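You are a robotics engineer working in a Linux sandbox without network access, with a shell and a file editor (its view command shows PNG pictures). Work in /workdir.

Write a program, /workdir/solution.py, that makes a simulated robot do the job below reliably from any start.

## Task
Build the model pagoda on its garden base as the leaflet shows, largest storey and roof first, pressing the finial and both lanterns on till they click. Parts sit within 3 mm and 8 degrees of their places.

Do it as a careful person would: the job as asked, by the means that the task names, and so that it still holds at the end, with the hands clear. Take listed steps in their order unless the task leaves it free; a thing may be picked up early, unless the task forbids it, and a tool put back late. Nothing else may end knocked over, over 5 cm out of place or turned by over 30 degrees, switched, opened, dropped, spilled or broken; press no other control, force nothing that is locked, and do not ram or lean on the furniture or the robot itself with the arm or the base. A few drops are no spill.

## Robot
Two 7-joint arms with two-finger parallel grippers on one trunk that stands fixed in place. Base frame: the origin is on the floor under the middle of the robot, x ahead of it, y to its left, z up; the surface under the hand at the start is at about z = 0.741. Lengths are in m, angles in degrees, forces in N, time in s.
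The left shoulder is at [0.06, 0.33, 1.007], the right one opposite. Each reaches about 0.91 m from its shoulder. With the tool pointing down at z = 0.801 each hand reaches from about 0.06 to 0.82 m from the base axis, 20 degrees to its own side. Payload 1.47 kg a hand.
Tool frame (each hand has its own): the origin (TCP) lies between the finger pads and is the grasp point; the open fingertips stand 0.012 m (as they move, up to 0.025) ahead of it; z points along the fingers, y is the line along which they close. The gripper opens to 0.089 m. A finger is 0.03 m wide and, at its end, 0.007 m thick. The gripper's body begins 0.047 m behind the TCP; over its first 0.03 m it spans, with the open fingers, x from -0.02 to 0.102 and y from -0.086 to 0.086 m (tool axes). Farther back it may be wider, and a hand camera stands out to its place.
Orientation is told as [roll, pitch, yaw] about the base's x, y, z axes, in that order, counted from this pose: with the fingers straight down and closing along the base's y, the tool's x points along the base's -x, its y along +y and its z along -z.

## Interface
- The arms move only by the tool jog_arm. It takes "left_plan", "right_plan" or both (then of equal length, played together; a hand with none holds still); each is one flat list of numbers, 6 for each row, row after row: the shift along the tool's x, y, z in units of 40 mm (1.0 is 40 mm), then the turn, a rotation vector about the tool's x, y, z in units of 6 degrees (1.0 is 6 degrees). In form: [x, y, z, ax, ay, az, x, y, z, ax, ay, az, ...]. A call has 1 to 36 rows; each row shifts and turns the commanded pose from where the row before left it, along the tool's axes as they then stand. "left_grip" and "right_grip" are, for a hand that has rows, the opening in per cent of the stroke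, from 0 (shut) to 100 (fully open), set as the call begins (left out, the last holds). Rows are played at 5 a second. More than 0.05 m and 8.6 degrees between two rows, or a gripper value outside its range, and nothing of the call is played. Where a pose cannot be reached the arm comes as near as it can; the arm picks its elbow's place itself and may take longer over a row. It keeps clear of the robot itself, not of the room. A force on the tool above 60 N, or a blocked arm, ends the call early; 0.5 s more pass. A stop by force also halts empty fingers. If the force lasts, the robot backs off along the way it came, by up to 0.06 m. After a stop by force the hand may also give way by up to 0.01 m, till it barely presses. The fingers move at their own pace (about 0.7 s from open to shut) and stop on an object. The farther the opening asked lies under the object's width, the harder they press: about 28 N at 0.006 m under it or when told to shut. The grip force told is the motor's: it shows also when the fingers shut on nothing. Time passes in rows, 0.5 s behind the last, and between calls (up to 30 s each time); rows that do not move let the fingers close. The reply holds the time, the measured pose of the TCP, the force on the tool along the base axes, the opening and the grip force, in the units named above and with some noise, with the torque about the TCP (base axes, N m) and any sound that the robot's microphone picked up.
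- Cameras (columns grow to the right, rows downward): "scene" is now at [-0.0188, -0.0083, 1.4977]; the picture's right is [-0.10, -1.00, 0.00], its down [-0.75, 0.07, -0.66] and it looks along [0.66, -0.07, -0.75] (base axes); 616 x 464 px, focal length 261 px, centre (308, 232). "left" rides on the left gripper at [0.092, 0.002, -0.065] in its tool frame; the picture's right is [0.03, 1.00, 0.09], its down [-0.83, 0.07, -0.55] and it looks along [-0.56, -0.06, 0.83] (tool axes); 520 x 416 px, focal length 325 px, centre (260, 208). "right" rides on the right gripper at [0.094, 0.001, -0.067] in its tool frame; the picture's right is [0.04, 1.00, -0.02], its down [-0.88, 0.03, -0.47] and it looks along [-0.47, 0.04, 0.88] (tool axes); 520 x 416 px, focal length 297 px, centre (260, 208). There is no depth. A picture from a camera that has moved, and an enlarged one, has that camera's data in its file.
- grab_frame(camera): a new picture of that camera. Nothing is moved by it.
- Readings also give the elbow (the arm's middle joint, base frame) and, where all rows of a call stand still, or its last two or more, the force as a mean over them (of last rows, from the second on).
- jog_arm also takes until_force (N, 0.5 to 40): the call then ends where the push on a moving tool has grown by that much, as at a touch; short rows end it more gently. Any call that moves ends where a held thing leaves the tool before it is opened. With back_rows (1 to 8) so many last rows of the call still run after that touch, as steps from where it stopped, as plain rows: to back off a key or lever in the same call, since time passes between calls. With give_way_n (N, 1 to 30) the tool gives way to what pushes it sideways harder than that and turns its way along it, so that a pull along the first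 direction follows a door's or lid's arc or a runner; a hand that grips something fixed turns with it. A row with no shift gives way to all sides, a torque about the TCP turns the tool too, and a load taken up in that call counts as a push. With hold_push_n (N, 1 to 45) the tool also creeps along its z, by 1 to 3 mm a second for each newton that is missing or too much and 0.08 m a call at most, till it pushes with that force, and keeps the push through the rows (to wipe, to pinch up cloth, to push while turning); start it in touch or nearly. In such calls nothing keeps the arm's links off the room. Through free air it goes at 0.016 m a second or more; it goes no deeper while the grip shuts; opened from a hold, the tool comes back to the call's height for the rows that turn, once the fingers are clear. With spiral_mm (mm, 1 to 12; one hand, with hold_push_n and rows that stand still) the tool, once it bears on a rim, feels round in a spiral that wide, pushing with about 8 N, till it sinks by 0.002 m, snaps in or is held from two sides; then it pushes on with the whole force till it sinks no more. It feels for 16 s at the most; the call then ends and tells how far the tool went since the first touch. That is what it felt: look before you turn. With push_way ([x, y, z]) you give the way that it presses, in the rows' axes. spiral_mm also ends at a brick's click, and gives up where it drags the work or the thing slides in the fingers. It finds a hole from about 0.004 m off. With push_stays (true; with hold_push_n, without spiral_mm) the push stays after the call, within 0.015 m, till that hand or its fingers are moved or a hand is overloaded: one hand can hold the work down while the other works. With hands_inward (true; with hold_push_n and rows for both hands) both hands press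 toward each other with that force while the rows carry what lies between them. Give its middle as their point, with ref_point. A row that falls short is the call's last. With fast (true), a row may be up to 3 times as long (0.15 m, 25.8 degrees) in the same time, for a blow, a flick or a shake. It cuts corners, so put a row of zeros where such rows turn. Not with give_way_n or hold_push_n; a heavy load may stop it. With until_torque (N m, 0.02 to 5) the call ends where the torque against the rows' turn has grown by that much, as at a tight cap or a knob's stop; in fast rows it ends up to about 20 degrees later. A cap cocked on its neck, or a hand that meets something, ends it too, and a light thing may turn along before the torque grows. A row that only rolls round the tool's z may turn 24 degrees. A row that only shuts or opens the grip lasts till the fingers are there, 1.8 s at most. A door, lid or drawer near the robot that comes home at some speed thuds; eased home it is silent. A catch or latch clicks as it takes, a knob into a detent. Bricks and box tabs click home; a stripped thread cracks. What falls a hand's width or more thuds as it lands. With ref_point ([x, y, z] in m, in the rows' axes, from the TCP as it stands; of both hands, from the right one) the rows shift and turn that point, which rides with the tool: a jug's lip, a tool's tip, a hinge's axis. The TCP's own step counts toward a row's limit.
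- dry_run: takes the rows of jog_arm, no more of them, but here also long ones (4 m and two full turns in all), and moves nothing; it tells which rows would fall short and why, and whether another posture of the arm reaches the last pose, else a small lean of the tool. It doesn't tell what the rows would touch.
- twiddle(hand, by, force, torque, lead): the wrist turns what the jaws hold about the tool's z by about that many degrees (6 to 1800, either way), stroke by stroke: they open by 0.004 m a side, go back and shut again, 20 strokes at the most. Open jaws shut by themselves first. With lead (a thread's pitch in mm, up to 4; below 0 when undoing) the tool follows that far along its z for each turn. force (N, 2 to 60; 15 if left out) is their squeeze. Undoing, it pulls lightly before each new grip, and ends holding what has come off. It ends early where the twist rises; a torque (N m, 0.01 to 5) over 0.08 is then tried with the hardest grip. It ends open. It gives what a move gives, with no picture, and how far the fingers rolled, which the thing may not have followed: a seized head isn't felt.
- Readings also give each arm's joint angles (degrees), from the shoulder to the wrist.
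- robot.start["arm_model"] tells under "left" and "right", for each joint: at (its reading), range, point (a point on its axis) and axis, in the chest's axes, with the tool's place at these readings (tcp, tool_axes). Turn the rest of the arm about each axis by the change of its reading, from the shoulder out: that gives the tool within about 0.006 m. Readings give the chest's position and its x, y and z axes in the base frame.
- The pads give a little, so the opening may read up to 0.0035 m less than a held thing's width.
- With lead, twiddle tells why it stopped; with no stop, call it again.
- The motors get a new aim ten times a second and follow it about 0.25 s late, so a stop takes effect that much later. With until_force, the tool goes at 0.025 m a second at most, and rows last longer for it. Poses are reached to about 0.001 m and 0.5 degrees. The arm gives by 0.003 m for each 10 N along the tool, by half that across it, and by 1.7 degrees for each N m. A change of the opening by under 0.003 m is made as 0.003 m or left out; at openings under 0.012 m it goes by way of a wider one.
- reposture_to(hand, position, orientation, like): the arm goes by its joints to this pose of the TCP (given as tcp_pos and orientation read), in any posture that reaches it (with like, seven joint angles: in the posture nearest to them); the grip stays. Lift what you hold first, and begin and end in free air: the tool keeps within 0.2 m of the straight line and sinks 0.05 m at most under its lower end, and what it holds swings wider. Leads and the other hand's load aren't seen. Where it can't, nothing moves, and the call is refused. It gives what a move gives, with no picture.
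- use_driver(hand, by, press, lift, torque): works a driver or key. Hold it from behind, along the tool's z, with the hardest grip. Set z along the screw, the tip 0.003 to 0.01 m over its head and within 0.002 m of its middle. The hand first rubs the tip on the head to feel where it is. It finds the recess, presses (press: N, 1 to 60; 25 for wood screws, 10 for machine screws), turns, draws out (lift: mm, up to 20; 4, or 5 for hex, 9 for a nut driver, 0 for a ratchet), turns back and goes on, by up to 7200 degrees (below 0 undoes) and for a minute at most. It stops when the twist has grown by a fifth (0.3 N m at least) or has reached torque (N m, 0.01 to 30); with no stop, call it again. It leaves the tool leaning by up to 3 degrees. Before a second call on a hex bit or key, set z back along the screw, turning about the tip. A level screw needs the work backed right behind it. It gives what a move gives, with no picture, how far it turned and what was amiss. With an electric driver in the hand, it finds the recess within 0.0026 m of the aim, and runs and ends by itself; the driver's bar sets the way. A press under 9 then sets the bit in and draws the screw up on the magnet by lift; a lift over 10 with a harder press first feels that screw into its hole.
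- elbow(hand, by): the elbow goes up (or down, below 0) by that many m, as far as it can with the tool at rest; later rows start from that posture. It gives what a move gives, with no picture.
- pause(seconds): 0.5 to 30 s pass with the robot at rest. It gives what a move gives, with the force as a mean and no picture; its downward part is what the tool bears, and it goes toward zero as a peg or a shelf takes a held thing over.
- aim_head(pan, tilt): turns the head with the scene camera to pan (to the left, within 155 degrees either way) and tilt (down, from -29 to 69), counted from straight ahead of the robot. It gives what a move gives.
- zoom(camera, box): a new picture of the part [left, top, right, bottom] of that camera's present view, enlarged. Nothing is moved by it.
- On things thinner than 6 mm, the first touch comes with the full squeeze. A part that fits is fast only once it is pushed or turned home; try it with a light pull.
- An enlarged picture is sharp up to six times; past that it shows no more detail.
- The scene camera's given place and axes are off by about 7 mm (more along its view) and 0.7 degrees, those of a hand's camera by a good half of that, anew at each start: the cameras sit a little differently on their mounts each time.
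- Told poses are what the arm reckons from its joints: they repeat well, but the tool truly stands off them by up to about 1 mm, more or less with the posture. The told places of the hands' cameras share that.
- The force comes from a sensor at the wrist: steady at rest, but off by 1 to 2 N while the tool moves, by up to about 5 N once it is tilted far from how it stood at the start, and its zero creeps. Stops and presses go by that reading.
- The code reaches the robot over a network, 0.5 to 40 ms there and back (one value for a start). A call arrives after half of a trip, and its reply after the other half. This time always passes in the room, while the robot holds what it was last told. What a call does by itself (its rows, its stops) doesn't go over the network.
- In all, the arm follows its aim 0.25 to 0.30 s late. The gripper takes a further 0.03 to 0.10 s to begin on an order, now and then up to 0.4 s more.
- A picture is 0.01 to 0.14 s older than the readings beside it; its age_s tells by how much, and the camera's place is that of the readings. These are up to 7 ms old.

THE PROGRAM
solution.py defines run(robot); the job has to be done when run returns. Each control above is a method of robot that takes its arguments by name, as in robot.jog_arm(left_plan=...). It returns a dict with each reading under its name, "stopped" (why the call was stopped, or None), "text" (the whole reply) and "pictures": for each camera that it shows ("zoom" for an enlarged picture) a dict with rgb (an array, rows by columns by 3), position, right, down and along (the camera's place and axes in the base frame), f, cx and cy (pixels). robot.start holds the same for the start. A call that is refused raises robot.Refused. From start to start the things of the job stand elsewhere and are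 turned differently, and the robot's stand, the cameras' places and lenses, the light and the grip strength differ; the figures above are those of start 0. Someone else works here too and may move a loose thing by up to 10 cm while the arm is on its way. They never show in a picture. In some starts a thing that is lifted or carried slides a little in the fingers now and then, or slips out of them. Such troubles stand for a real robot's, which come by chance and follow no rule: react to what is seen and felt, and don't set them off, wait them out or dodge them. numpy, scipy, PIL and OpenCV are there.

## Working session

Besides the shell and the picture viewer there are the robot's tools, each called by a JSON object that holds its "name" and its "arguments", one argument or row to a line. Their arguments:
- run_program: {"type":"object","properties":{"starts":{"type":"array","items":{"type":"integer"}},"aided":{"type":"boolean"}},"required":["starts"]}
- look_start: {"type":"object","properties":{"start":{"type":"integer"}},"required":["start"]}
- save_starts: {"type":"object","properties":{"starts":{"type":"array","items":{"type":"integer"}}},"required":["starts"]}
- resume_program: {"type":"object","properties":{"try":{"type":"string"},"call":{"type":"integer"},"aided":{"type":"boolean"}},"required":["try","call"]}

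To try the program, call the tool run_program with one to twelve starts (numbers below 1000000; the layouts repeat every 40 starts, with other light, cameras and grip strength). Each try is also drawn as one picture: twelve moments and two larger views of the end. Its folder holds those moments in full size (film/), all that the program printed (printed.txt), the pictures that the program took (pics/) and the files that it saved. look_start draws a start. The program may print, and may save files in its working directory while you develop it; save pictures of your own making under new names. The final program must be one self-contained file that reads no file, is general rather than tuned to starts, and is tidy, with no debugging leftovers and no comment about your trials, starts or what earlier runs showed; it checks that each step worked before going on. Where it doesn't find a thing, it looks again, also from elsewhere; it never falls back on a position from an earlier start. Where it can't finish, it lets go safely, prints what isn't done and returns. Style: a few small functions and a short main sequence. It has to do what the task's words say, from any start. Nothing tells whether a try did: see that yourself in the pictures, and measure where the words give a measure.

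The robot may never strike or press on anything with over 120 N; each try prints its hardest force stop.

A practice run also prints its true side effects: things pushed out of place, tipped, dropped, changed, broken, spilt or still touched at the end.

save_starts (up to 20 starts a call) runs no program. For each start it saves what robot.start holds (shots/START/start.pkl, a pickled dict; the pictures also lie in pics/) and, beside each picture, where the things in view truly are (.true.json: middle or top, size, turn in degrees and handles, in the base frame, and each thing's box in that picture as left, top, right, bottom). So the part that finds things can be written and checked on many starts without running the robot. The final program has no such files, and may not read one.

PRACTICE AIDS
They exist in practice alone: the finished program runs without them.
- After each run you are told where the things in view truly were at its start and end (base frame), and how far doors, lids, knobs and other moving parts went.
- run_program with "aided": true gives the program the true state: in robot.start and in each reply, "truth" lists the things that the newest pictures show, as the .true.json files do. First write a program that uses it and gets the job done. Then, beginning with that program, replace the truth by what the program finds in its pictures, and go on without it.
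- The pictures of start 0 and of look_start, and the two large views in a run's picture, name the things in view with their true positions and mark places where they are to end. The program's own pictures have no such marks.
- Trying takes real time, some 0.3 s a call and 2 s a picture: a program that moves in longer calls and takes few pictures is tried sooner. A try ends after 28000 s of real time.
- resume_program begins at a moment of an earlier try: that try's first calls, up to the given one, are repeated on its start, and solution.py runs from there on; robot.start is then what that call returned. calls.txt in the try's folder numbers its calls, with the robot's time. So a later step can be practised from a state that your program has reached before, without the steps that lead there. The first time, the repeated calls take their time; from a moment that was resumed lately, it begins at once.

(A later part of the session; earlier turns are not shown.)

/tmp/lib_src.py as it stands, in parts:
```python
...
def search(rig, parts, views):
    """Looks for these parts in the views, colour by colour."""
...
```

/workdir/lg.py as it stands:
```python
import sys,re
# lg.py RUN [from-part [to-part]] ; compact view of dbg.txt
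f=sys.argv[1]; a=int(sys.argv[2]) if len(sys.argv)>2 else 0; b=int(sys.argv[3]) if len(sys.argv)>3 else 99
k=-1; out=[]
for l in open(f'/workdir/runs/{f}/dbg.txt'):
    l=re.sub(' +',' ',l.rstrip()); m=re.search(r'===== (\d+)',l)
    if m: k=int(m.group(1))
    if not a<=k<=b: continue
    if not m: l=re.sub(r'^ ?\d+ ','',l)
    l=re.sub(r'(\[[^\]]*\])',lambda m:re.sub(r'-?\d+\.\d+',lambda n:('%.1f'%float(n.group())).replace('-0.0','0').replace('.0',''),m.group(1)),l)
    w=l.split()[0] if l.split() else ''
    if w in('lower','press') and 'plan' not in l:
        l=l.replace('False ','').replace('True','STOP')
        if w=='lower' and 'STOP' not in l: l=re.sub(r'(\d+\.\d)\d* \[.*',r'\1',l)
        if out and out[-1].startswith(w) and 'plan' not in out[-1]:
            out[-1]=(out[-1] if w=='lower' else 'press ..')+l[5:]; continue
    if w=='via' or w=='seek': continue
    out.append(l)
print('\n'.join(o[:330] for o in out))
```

View /workdir/pics/m.png

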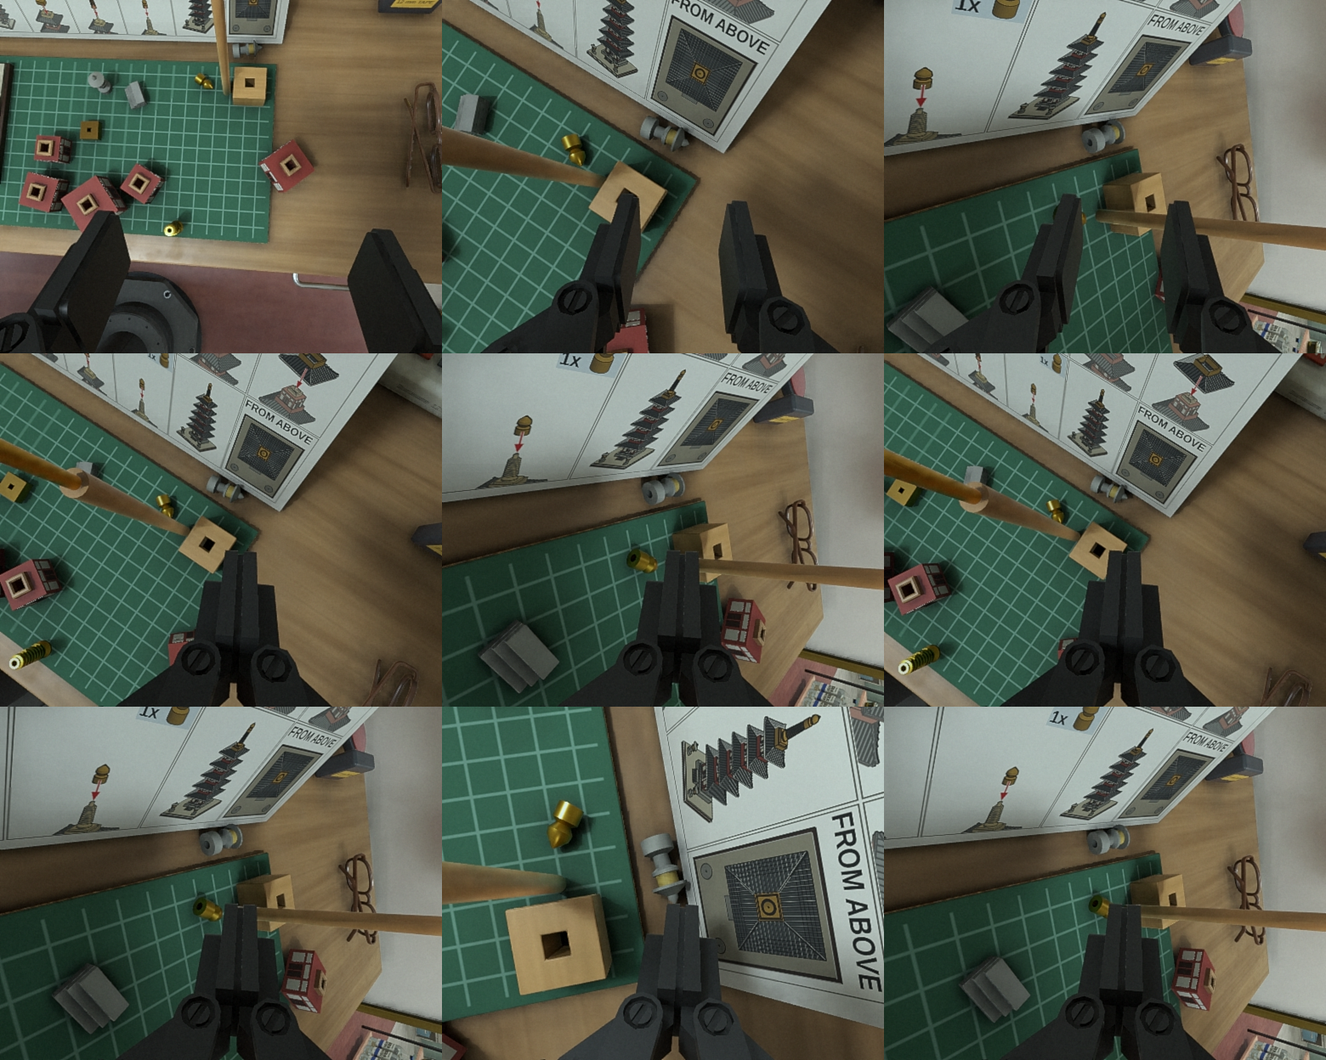

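```bash
cd /workdir && for n in 0 6 8 9; do echo "--- $n"; python3 lg.py 031_start$n | grep -E "=====|^plan|rescue|^move|nudge|gripped|!!|mishap|lower|gone|survey|inspect" | grep -v "heard snap" | cut -c1-150; done
```

```text
--- 0
 198 ===== 0 left lantern call 104 t 115.400
inspect left lantern 0.539 <643.0 -305.4 748.5 y76.8 t0.1>
plan left lantern 0.411 [0.6 0.4] [0.4 0.4]
move left lantern right 0.411 tool <-1.1 1.9 40.4 y-60.0 t170.0> to <531.4 -43.9 761.9 y89.4 t0.0>
gripped 20.300 19.200 17.5000 [0 -0.2 0.3]
lower [0.3 0.1] 1.4
 345 ===== 1 right lantern call 161 t 208.200
inspect right lantern 0.535 <687.2 -458.7 756.1 y-112.4 t85.8>
plan right lantern inf [inf inf] [0.4 0.4]
rescue [2.1 inf 2.1]
nudge right lantern 2.076 <677.6 -431.9 781.6 y102.6 t146.8> [9 -34.9 0]
nudged [3.5 -15.8 -0.4] [1 0.1 0.1]
inspect right lantern 0.548 <698.4 -466.7 748.4 y-97.8 t85.7>
plan right lantern inf [inf inf] [0.4 0.4]
rescue [inf inf 4.4]
nudge right lantern 4.437 <689.7 -528.8 768.9 y-57.9 t134.9> [0.2 18 0]
nudged [0.5 17.2 1.2] [0.7 -0.9 0.7]
inspect right lantern 0.518 <702.3 -458.3 748.6 y-110.4 t85.8>
plan right lantern inf [inf inf] [0.4 0.4]
rescue [inf inf 2.8]
nudge right lantern 2.785 <694.3 -433.5 775.0 y-85.1 t139.0> [-0.3 -36 0]
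nudged [1 -10.9 0.6] [-0.2 0.6 1.6]
inspect right lantern 0.493 <707.6 -460.6 748.8 y-103.4 t85.9>
plan right lantern inf [inf inf] [0.4 0.4]
rescue [inf inf 2.9]
nudge right lantern 2.853 <691.1 -500.3 772.2 y-162.7 t139.1> [0.8 81 0]
nudged [-0.2 13.7 0.8] [1 0 0.2]
inspect right lantern 0.503 <708.5 -453.6 748.8 y-103.5 t85.8>
plan right lantern inf [inf inf] [0.4 0.4]
rescue [inf inf 3.1]
nudge right lantern 3.082 <695.2 -499.3 770.5 y-160.9 t139.9> [0.8 81 0]
nudged [-0.2 21 -0.4] [0.6 0.3 0.4]
inspect right lantern 0.502 <708.7 -439.8 748.7 y-99.0 t85.9>
plan right lantern inf [inf inf] [0.4 0.4]
rescue [inf inf 2.1]
nudge right lantern 2.143 <694.2 -481.5 773.2 y-153.1 t138.9> [0.8 81 0]
nudged [0.4 12.5 0.1] [0.5 0 -0.2]
inspect right lantern 0.508 <708.8 -435.7 748.7 y-98.7 t85.9>
plan right lantern inf [inf inf] [0.4 0.4]
rescue [inf inf 2.1]
nudge right lantern 2.135 <693.5 -476.4 772.8 y-152.7 t137.0> [0.8 81 0]
nudged [-0.1 18.4 0.3] [0.6 0.2 0.1]
inspect right lantern 0.531 <709.0 -421.6 748.9 y-99.0 t85.9>
plan right lantern inf [inf inf] [0.4 0.4]
rescue [inf inf 2]
nudge right lantern 2.044 <696.0 -462.9 772.6 y-76.2 t124.8> [0.8 81 0]
nudged [-0.6 16 0] [0 0 0.3]
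inspect right lantern 0.517 <709.2 -410.9 748.9 y-99.4 t85.9>
plan right lantern inf [inf inf] [0.4 0.4]
rescue [inf inf 1.5]
nudge right lantern 1.527 <690.0 -455.1 771.6 y53.3 t130.8> [0.8 81 0]
nudged [-0.2 17.7 0.4] [0.3 0.4 0.6]
inspect right lantern 0.531 <709.2 -398.3 748.8 y-100.9 t86.3>
plan right lantern inf [inf inf] [0.4 0.4]
rescue [2.2 inf 1.7]
nudge right lantern 1.660 <690.1 -443.3 771.5 y58.9 t133.1> [0.8 81 0]
nudged [-0.3 19.3 0.2] [0.4 0.1 0.4]
inspect right lantern 0.520 <709.6 -382.2 749.0 y-103.6 t86.5>
plan right lantern inf [inf inf] [0.4 0.4]
rescue [0.2]
move right lantern right 0.252 tool <-22.4 -13.6 20.6 y146.6 t96.2> to <587.6 -432.7 756.9 y91.8 t86.0>
gripped 38.448 37.900 27.5000 [0.2 0.2 0.5]
inspect right lantern 0.530 <587.8 -431.6 756.8 y179.6 t85.7>
plan right lantern 1.259 [inf 1.2] [0.4 0.4]
move right lantern right 1.259 tool <-20.9 -0.0 39.8 y180.0 t150.0> to <530.5 -140.4 761.9 y-150.6 t0.0>
gripped 20.300 19.900 28.4000 [0.1 -0.2 0.5]
lower [0.1 -0.2] 1.5
1528 ===== 2 stair call 461 t 830.300
inspect stair 0.511 <642.3 -191.5 747.9 y-64.3 t0.5>
plan stair 6.988 [2.4 1.4] [2.9 2.8]
move stair right 4.552 tool <4.0 0.0 29.2 y0.0 t180.0> to <568.8 -432.6 748.3 y-0.6 t0.0>
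gripped 28.942 28.800 27.3000 [-0.2 0.4 0.1]
inspect stair 0.667 <569.0 -435.7 748.2 y-0.2 t0.3>
plan stair 2.959 [inf 1.2] [2.9 2.8]
move stair right 2.959 tool <-8.0 0.0 30.2 y0.0 t180.0> to <565.0 -92.5 757.5 y-0.6 t0.0>
gripped 28.942 28.800 28.1000 [0.5 0.2 0.3]
lower [-0.1 0.8] 3.0 [0.6 -0.5] 1.1
1697 ===== 3 storey 1 call 534 t 922.300
--- 6
 163 ===== 0 left lantern call 102 t 107.900
inspect left lantern 0.554 <605.7 -350.9 740.2 y36.8 t0.2>
plan left lantern 0.410 [0.7 0.4] [0.4 0.4]
move left lantern right 0.410 tool <-1.9 1.1 39.7 y-30.0 t170.0> to <530.9 -68.1 752.9 y56.0 t0.0>
gripped 19.795 19.200 21.9000 [0.2 -0.5 0.8]
lower [0.1 -0.2] 1.2
 295 ===== 1 right lantern call 158 t 188.300
inspect right lantern 0.488 <683.0 -426.2 740.3 y-95.9 t85.8>
plan right lantern inf [inf inf] [0.4 0.4]
rescue [1.1]
move right lantern right 1.095 tool <-21.6 -11.3 20.2 y121.5 t95.1> to <537.8 4.6 748.1 y-87.1 t86.0>
gripped 37.428 36.700 21.6000 [0.8 -1.3 0.5]
inspect right lantern 0.574 <535.8 6.9 747.6 y-4.3 t85.7>
plan right lantern 1.333 [1.1 1.1] [0.4 0.4]
move right lantern left 1.333 tool <-22.0 0.0 30.7 y0.0 t110.0> to <524.3 -161.9 752.9 y-34.0 t0.0>
gripped 19.795 19.700 21.6000 [0.2 -0.1 0.2]
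!! 207 reposture_to [] stopped (left hand): the held thing left the tool; the commanded pose is now the measured one
mishap the left arm did not get where it should: stopped (left hand): the held thing left the tool; the commanded pose is now the measured one 10.800 
survey [right lantern] missing []
inspect right lantern 0.506 <561.6 -194.9 748.2 y-42.8 t86.6>
plan right lantern inf [inf inf] [0.4 0.4]
rescue [1.4 1 2]
move storey 5 right 1.040 tool <-3.2 3.2 45.4 y-45.1 t172.3> to <556.1 3.3 739.8 y86.0 t0.0>
gripped 42.576 42.500 24.5000 [0.7 -0.8 0.5]
inspect right lantern 0.519 <562.7 -192.3 748.4 y-40.3 t87.0>
plan right lantern 2.257 [1.9 1.7] [0.4 0.4]
move right lantern right 2.257 tool <-24.5 0.0 31.9 y0.0 t130.0> to <524.3 -161.9 752.9 y26.0 t0.0>
gripped 19.795 19.700 24.6000 [0.6 -1 0.6]
lower [-0.4 0.1] 1.7
!! 322 jog_arm [] stopped in row 5 (right hand): the held thing left the tool; the commanded pose is now the measured one
 668 ===== 2 stair call 323 t 400.400
inspect stair 0.655 <530.2 -496.0 739.2 y-152.2 t0.3>
plan stair 4.733 [inf 2] [2.9 2.9]
move stair right 4.733 tool <-3.6 0.0 31.1 y0.0 t170.0> to <560.7 -117.3 748.7 y-4.0 t0.0>
gripped 28.222 28.100 28.1000 [1 -1 0.7]
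lower STOP [0.7 0] 4.239 [0.5 -0.6 0.6] STOP [-0.1 -0.2] 4.563 [0.6 -0.6 0.4] STOP [-0.6 0.7] 3.738 [0.6 -0.4 0.2] STOP [0.1 -0.8] 4.265 [0.6 -0.5 0.9
lower STOP [0.7 0.7] 4.252 [0.3 -0.6 1.2] [-0.1 -0.6] 1.6
 839 ===== 3 storey 1 call 389 t 469.400
--- 8
 167 ===== 0 left lantern call 105 t 109.000
inspect left lantern 0.579 <658.4 -256.3 752.9 y137.9 t0.1>
plan left lantern 0.408 [0.5 0.4] [0.4 0.4]
move left lantern right 0.408 tool <1.1 1.9 40.4 y-120.0 t170.0> to <573.9 8.9 766.7 y145.4 t0.0>
gripped 20.334 20.000 16.7000 [-0.4 0.3 0.2]
lower STOP [0.2 0] 1.432 [-0.2 0.4 1]
 321 ===== 1 right lantern call 166 t 201.200
inspect right lantern 0.508 <641.6 -349.3 761.3 y-78.3 t85.7>
plan right lantern inf [inf 1.9] [0.4 0.4]
move right lantern right 3.360 tool <-22.0 0.0 3.9 y180.0 t90.0> to <628.9 -304.8 761.7 y175.4 t86.0>
gripped 17.415 17.300 21.4000 [-0.3 0.3 0.7]
inspect right lantern 0.510 <628.6 -304.9 761.2 y175.3 t85.8>
plan right lantern 1.354 [1.9 1.2] [0.4 0.4]
move right lantern right 1.354 tool <-22.7 0.0 36.0 y180.0 t140.0> to <566.1 -87.4 766.7 y-94.6 t0.0>
gripped 20.334 20.000 21.6000 [-0.5 -0.1 0.3]
lower STOP [0.6 0.6] 5.762 [-0.4 0.9 0.7] [-0.3 0.6] 1.5
 558 ===== 2 stair call 261 t 330.800
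inspect stair 0.616 <618.8 -438.9 752.1 y-154.3 t0.4>
plan stair inf [inf inf] [2.8 2.8]
rescue [0.6]
move stair right 0.641 tool <17.9 -3.3 32.7 y171.2 t118.0> to <583.7 -381.5 753.1 y85.4 t0.0>
gripped 30.732 30.500 22.1000 [-0.7 -0.5 0.3]
inspect stair 0.543 <584.2 -381.6 752.2 y85.0 t0.4>
plan stair 3.141 [inf 1.5] [2.8 2.8]
move stair right 3.141 tool <-8.0 0.0 30.2 y0.0 t180.0> to <604.0 -42.0 762.3 y-4.6 t0.0>
gripped 28.992 28.900 22.0000 [-0.5 0.1 0.7]
lower STOP [-0.4 0.7] 3.145 [-0.5 0.3 1.1] [0.8 -0.2] 3.1 [0.5 0.6] 3.2 [0.4 -0.2] 1.0
 794 ===== 3 storey 1 call 350 t 442.900
--- 9
 184 ===== 0 left lantern call 102 t 109.500
inspect left lantern 0.577 <653.3 -288.5 756.4 y76.3 t0.2>
plan left lantern 0.409 [0.6 0.4] [0.4 0.4]
move left lantern right 0.409 tool <-1.6 2.8 46.0 y-60.0 t170.0> to <522.1 -31.4 769.7 y88.6 t0.0>
gripped 20.116 20.100 16.7000 [0.2 0.7 0.1]
lower [0.6 -0.1] 1.5
 331 ===== 1 right lantern call 160 t 202.600
inspect right lantern 0.515 <598.3 -433.3 764.0 y58.0 t85.8>
plan right lantern 1.484 [inf 1.2] [0.4 0.4]
move right lantern right 1.484 tool <-23.8 0.0 31.7 y0.0 t130.0> to <519.8 -127.0 769.7 y28.6 t0.0>
gripped 20.116 20.100 17.0000 [-0.5 0.2 0.8]
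lower [-0.3 0.3] 1.6
 461 ===== 2 stair call 223 t 276.700
inspect stair 0.618 <614.4 -516.3 752.0 y-22.6 t13.8>
plan stair inf [inf inf] [2.9 2.9]
rescue [0.8]
move stair right 0.800 tool <-7.0 -4.1 31.5 y31.2 t170.8> to <635.5 -342.1 756.4 y-31.4 t0.0>
gripped 33.053 32.700 16.8000 [0.3 0.1 0.5]
inspect stair 0.542 <635.7 -342.6 755.2 y-31.4 t0.4>
plan stair 3.157 [inf 1.7] [2.9 2.9]
move stair right 3.157 tool <-8.0 0.0 30.2 y0.0 t180.0> to <554.7 -80.1 765.4 y-1.4 t0.0>
gripped 28.681 28.800 18.9000 [-0.3 0.1 0.5]
lower [0 0.2] 0.7
 614 ===== 3 storey 1 call 299 t 368.500
```

```bash
cd /workdir && cat > dev/slips.py <<'E'
import glob,re
for f in sorted(glob.glob('/workdir/runs/*/dbg.txt')):
    n=0; out=[]; part=''; last=''
    for l in open(f):
        w=l.split()
        if len(w)<2: continue
        if w[1]=='move': part=' '.join(w[2:4])
        if w[1]=='gripped': n+=1
        if ('left the tool' in l and 'snap' not in last and 'lantern [' not in last and 'press' not in last) or 'thud' in l: out.append(f'{n}:{part}:{w[3]}'+(':thud' if 'thud' in l else ''))
        if w[1]=='jumped': out.append(f'{n}:{part}:jump')
        last=l
    if n: print(f.split('/')[-2],n,*out)
E
python3 dev/slips.py
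```

```text
015_start10 1
015_start3 1
016_start10 1 1:left lantern:jump
017_start3 2
019_start10 2
019_start3 3
019_start38 3
019_start9 4
020_start9 2 2:stair right:jump
021_start9 1
022_start10 11 4:stair right:jump 7:storey 1:jump
022_start3 9 7:stair left:jump
022_start31 6 6:stair right:jog_arm
022_start38 6
024_start10 7
024_start3 7
024_start38 2
025_start10 5
025_start3 12
025_start38 12
026_start10 2
027_start10 15
027_start3 1
028_start10 5 5:finial right:jog_arm:thud
029_start0 1
029_start1 25 4:storey 1:reposture_to:thud 19:finial right:jump 23:finial right:jump
029_start11 1
029_start12 20 1:left lantern:jog_arm 2:right lantern:jog_arm 4:stair right:jump 11:storey 4:jump 15:roof 5:jog_arm 18:pillar right:jump
029_start13 1
029_start2 26 15:pillar right:jump
029_start4 18 16:pillar right:jump
029_start5 24 20:finial right:reposture_to 20:finial right:right 20:finial right:right
029_start6 1
029_start8 3
030_start1 2 2:finial right:jog_arm:thud 2:finial right:jump
031_start0 5
031_start11 2 2:right lantern:jog_arm
031_start18 5 2:right lantern:reposture_to 2:right lantern:right 2:right lantern:right
031_start6 6 3:right lantern:reposture_to 3:right lantern:left 3:right lantern:left
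031_start8 5
031_start9 4
```

```bash
cd /workdir && cat > dev/slides.py <<'E'
import glob,re
import numpy as np
for f in sorted(glob.glob('/workdir/runs/0[23]*/dbg.txt')):
    n=0; out=[]; part=''; first=False
    for l in open(f):
        w=l.split()
        if len(w)<2: continue
        if w[1]=='move': part=' '.join(w[2:4])
        if w[1]=='gripped': n+=1; first=True
        if w[1]=='watch' and first:
            first=False
            m=re.search(r'moved \[([^\]]*)\]',l)
            if m:
                v=np.array(m.group(1).split(),float)
                if np.abs(v[:3]).max()>2 or np.abs(v[3:]).max()>3.5: out.append(f'{n}:{part}:{np.round(v,1).tolist()}')
    if out: print(f.split('/')[-2],n,*out)
E
python3 dev/slides.py; python3 lg.py 029_start1 3 3 | cut -c1-200
```

```text
022_start10 11 7:storey 1:[-0.4, -0.8, 6.2, 0.1, 0.4, 0.0]
022_start3 9 5:stair left:[1.6, -0.2, -2.2, 0.3, -1.8, -0.1]
025_start38 12 4:storey 1:[0.4, 0.6, 3.8, 0.1, 0.2, 0.1]
027_start10 15 6:roof 1:[0.8, -0.5, 2.6, -0.1, -1.1, -0.0] 15:pillar right:[4.0, -0.6, -4.4, 0.6, 0.6, -0.8]
029_start1 25 5:storey 1:[-0.0, -0.3, 2.7, 0.2, -0.1, 0.3] 15:pillar right:[-0.4, 0.1, 2.2, 0.2, -0.1, 0.1] 22:finial right:[-0.9, -0.3, 2.2, 0.7, -0.4, 0.9] 24:finial right:[2.5, -1.2, 0.3, 0.6, -0.5, -0.5] 25:finial right:[2.6, -0.8, 0.7, 0.4, -0.6, -0.3]
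029_start12 20 11:storey 4:[-0.2, 0.4, 3.6, -0.0, 0.2, 0.0] 12:roof 4:[1.1, -0.2, 2.3, -0.1, -2.4, 0.1]
029_start5 24 2:right lantern:[1.0, -0.4, 2.2, -0.6, -4.3, 1.8] 10:storey 4:[0.8, -0.1, 3.8, -0.2, 0.3, -0.3] 23:finial left:[2.6, -1.2, -0.5, -2.8, -0.5, -1.2]
 682 ===== 3 storey 1 call 307 t 351.200
inspect storey 1 0.593 <536.9 -188.3 742.4 y76.0 t0.2>
plan storey 1 0.457 [0.5 0.4] [0.4 0.4]
move storey 1 right 0.457 tool <0.0 -0.0 34.7 y-90.0 t180.0> to <616.8 23.2 766.2 y95.1 t0.0>
hover 0.534 <536.5 -188.5 742.1 y76.1 t0.2> <537.1 -187.7 829.5 y-14.0 t179.7>
down [0.6 -0.4 1 1.9 1.6 0.9]
gripped 48.609 48.700 20.6000 [0.1 -0.2 2.1]
!! 329 reposture_to [[heard thud]] stopped (right hand): the held thing left the tool; the commanded pose is now the measured one
~~ 329 reposture_to pagoda storey [13. -5. 0.] 1
mishap the fingers do not hold the storey 1 as they should 42.000 <617.1 21.9 793.1 y95.0 t0.1>
TROUBLE the fingers do not hold the storey 1 as they should
survey [storey 1] missing []
inspect storey 1 0.578 <549.9 -194.0 742.5 y-7.6 t0.1>
plan storey 1 0.532 [0.6 0.5] [0.4 0.4]
move storey 1 right 0.532 tool <-0.0 0.0 34.7 y90.0 t180.0> to <616.8 23.2 766.2 y-84.9 t0.0>
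hover 0.492 <549.5 -194.1 742.1 y-7.5 t0.1> <549.8 -193.7 829.9 y82.2 t179.8>
down [-0.2 0.2 -0.1 -1.6 1.7 4.6]
gripped 48.609 48.700 23.5000 [-0.2 0 0.3]
tight route 0.750
watch 0.552 off [0.6 0.2 21.7 -0.2 0.1 -0.1] moved [0 -0.3 2.7 0.1 -0.1 0.3] support [0.5 0.4]
watch 0.567 off [-0.4 0.3 5.3 -0.1 0.1 0] moved [0 0 0 -0.1 0.1 -0.1] support [0.5 0.4]
lower [-0.4 0.2] 0.3
watch 0.621 off [-0.4 0.2 0.3 0 0.1 -0.1] moved [0 0 0.3 0 -0.1 0] support [0.6 0.4]
```

```bash
cd /workdir/runs && for d in 029_* 031_*; do echo $d $(tail -1 $d/dbg.txt | cut -c1-30) $(wc -l < $d/calls.txt) $(ls $d/pics/*.png | wc -l) $(stat -c %y $d/pics/000_left.png | cut -c12-19) $(stat -c %y $d/pics/$(ls -t $d/pics | head -1) | cut -c12-19) $(stat -c %y $d/film.png | cut -c12-19); done; df -h /workdir | tail -1; nproc
```

```text
029_start0 732 done 367.100 258 97 00:00:00 00:00:00 00:00:00
029_start1 5010 done 1920.500 1654 635 00:00:00 00:00:00 00:00:00
029_start11 794 done 378.900 292 131 00:00:00 00:00:00 00:00:00
029_start12 2893 done 1533.200 1247 473 00:00:00 00:00:00 00:00:00
029_start13 568 done 316.300 227 97 00:00:00 00:00:00 00:00:00
029_start2 5740 done 2236.000 1812 649 00:00:00 00:00:00 00:00:00
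029_start4 2608 done 1287.100 1052 409 00:00:00 00:00:00 00:00:00
029_start5 5339 done 1988.500 1651 611 00:00:00 00:00:00 00:00:00
029_start6 556 done 298.100 231 97 00:00:00 00:00:00 00:00:00
029_start8 978 done 473.300 396 145 00:00:00 00:00:00 00:00:00
031_start0 1700 done 925.500 535 175 00:00:00 00:00:00 00:00:00
031_start11 705 done 421.000 336 151 00:00:00 00:00:00 00:00:00
031_start18 1711 done 907.900 806 377 00:00:00 00:00:00 00:00:00
031_start6 843 done 472.700 390 149 00:00:00 00:00:00 00:00:00
031_start8 798 done 446.100 350 119 00:00:00 00:00:00 00:00:00
031_start9 618 done 371.800 299 109 00:00:00 00:00:00 00:00:00
/dev/vda        252G  6.2G   76G   8% /
2
```

```bash
cd /workdir && mkdir -p bak/src_6 && cp src/*.py bak/src_6/ && cat ed.py
```

```text
def sub(f,a,b,n=1):
    p='/workdir/src/'+f+'.py' if '/' not in f else f
    s=open(p).read(); assert s.count(a)>=1,('missing',a[:70]); assert n==0 or s.count(a)==n,('many',s.count(a),a[:70]); open(p,'w').write(s.replace(a,b))
def between(f,a,b,new):
    p='/workdir/src/'+f+'.py' if '/' not in f else f
    s=open(p).read(); i=s.index(a); j=s.index(b,i+1) if b else len(s); open(p,'w').write(s[:i]+new+s[j:])
```

```bash
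cd /workdir && for n in 2 12; do python3 lg.py 029_start$n 13 13 | cut -c1-190 | sed 's/support.*tip/tip/' | head -22; done
```

```text
1846 ===== 13 pillar call 817 t 991.100
inspect pillar 0.595 <767.0 -291.0 750.0 y-98.7 t0.1>
plan pillar 0.715 [inf 0.4] [0.5 0.6]
move pillar right 0.715 tool <-0.0 -9.6 258.2 y90.0 t130.0> to <686.2 100.9 762.2 y-53.9 t0.0>
hover 0.510 <767.3 -291.1 749.7 y-98.7 t0.1> <757.5 -289.8 1069.7 y-9.0 t130.0>
down [0.1 -0.4 0.3 0 0.2 2.5]
gripped 4.931 4.800 26.3000 [-0.2 0.3 0.1]
watch 0.500 off [-1.8 -0.8 23.6 -0.1 0.5 1.6] moved [-1.5 -0.2 0.7 1.3 -0.1 -0.6] tip [686.3 102.8 966.4]
watch 0.530 off [2.2 0.6 5.1 0 -0.6 3.3] moved [0.2 0 0.2 2.1 0.1 -2.3] tip [686.3 102.8 966.4]
watch 0.491 off [-0.7 -0.9 5.2 -0.1 0.2 1.6] moved [0.1 0.2 -0.2 1.2 -0.1 -1] tip [686.3 102.8 966.4]
watch 0.520 off [0.8 0.9 5.3 0.2 -0.1 2.1] moved [-0.1 0.5 -0.1 1.6 0.1 -1.4] tip [686.3 102.8 966.4]
mishap the pillar cannot be lined up with its place 4.800 <687.2 102.8 982.1 y-53.7 t0.3>
TROUBLE the pillar cannot be lined up with its place
jumped [0.2 0.6]
inspect pillar 0.570 <766.0 -290.6 750.1 y10.4 t3.3>
plan pillar 0.618 [inf 0.5] [0.5 0.6]
move pillar right 0.618 tool <-9.6 0.0 258.2 y0.0 t130.0> to <686.2 100.9 762.2 y36.1 t0.0>
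hover 0.490 <766.0 -290.7 750.0 y10.4 t3.3> <771.4 -289.8 1070.2 y10.5 t133.1>
down [0.1 -0.4 0.1 -0.8 3.5 -0.7]
gripped 4.931 4.800 26.3000 [0 0.2 -0.1]
refused right <678.3 97.5 1299.9 y36.2 t129.8> [-3.1 17 6.6 95.3 10.7 21.7 -16.4] [34.1 36.9 0.5 33.2 1.2 59.8 -1.9] reposture_to was refused: it found no way there; nothing moved
watch 0.477 off [-0.3 -0.7 23.1 -0.3 0 2.3] moved [-1.4 -0.5 1.1 1.6 0 -1.6] tip [686.3 102.8 966.4]
1949 ===== 13 pillar call 905 t 1048.100
OTHER POSTURE [3.3 4.9 -0.2 106.1 8 28.8 37.7] [-18.1 -25.1 6 150.9 13.2 -26.2 51.8] [-35 -26.5 14.4 151 -9.2 -25.8 74]
inspect pillar 0.586 <624.4 -527.0 745.6 y20.1 t0.2>
plan pillar 0.470 [inf 0.4] [0.6 0.5]
move pillar right 0.470 tool <-3.7 2.1 252.7 y-30.0 t150.0> to <659.3 -118.3 757.7 y53.5 t0.0>
hover 0.465 <625.3 -526.7 745.7 y20.1 t0.2> <621.0 -525.7 1060.2 y-9.8 t150.2>
down [1 0.1 0.8 0.6 -0.9 -1.9]
gripped 4.836 4.800 26.1000 [0.1 0.6 0.9]
OTHER POSTURE [26.2 11.2 -1.1 126.6 -0.8 -17.7 -1.2] [38.8 25.7 -0.1 127.8 2.4 -53.4 -1.1] [18 27.6 24.9 127.5 6.8 -53.7 -14.5]
watch 0.389 off [0.3 0.3 24.4 0 -0.2 0.6] moved [-1.1 0.1 -0.1 0.4 0.2 -0.6] tip [659.7 -118.4 958.9]
watch 0.499 off [0.9 -0.3 4.1 -0.1 -0.2 3.6] moved [-0.3 -0.5 0.5 1.7 0 -3.1] tip [659.7 -118.4 958.9]
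watch 0.405 off [1.1 -0.4 5 -0.1 -0.2 2.6] moved [0.2 0 -0.1 1.4 -0.1 -2.4] tip [659.7 -118.4 958.9]
watch 0.403 off [1.3 -0.6 4.4 -0.1 -0.3 4.1] moved [-0.1 -0.1 0.2 2 0.1 -3.6] tip [659.7 -118.4 958.9]
mishap the pillar cannot be lined up with its place 4.800 <659.2 -117.7 973.1 y53.7 t0.3>
TROUBLE the pillar cannot be lined up with its place
inspect pillar 0.486 <622.3 -527.5 746.1 y48.8 t0.1>
plan pillar 0.467 [inf 0.4] [0.6 0.5]
move pillar right 0.467 tool <-2.1 3.7 252.7 y-60.0 t150.0> to <659.3 -118.3 757.7 y83.5 t0.0>
hover 0.475 <623.0 -528.2 746.2 y48.8 t0.1> <618.2 -526.1 1061.3 y-11.0 t150.0>
down [0.6 0.3 0.6 -4.2 0.5 -1.7]
gripped 4.836 4.800 25.9000 [0 0.1 0.3]
OTHER POSTURE [26.1 11.1 -0.5 126.6 1.3 -17.7 -3.1] [38.8 25.6 -0.1 127.8 2.4 -53.4 -1.1] [18.4 27.6 24.6 127.5 6.9 -53.7 -14.3]
```

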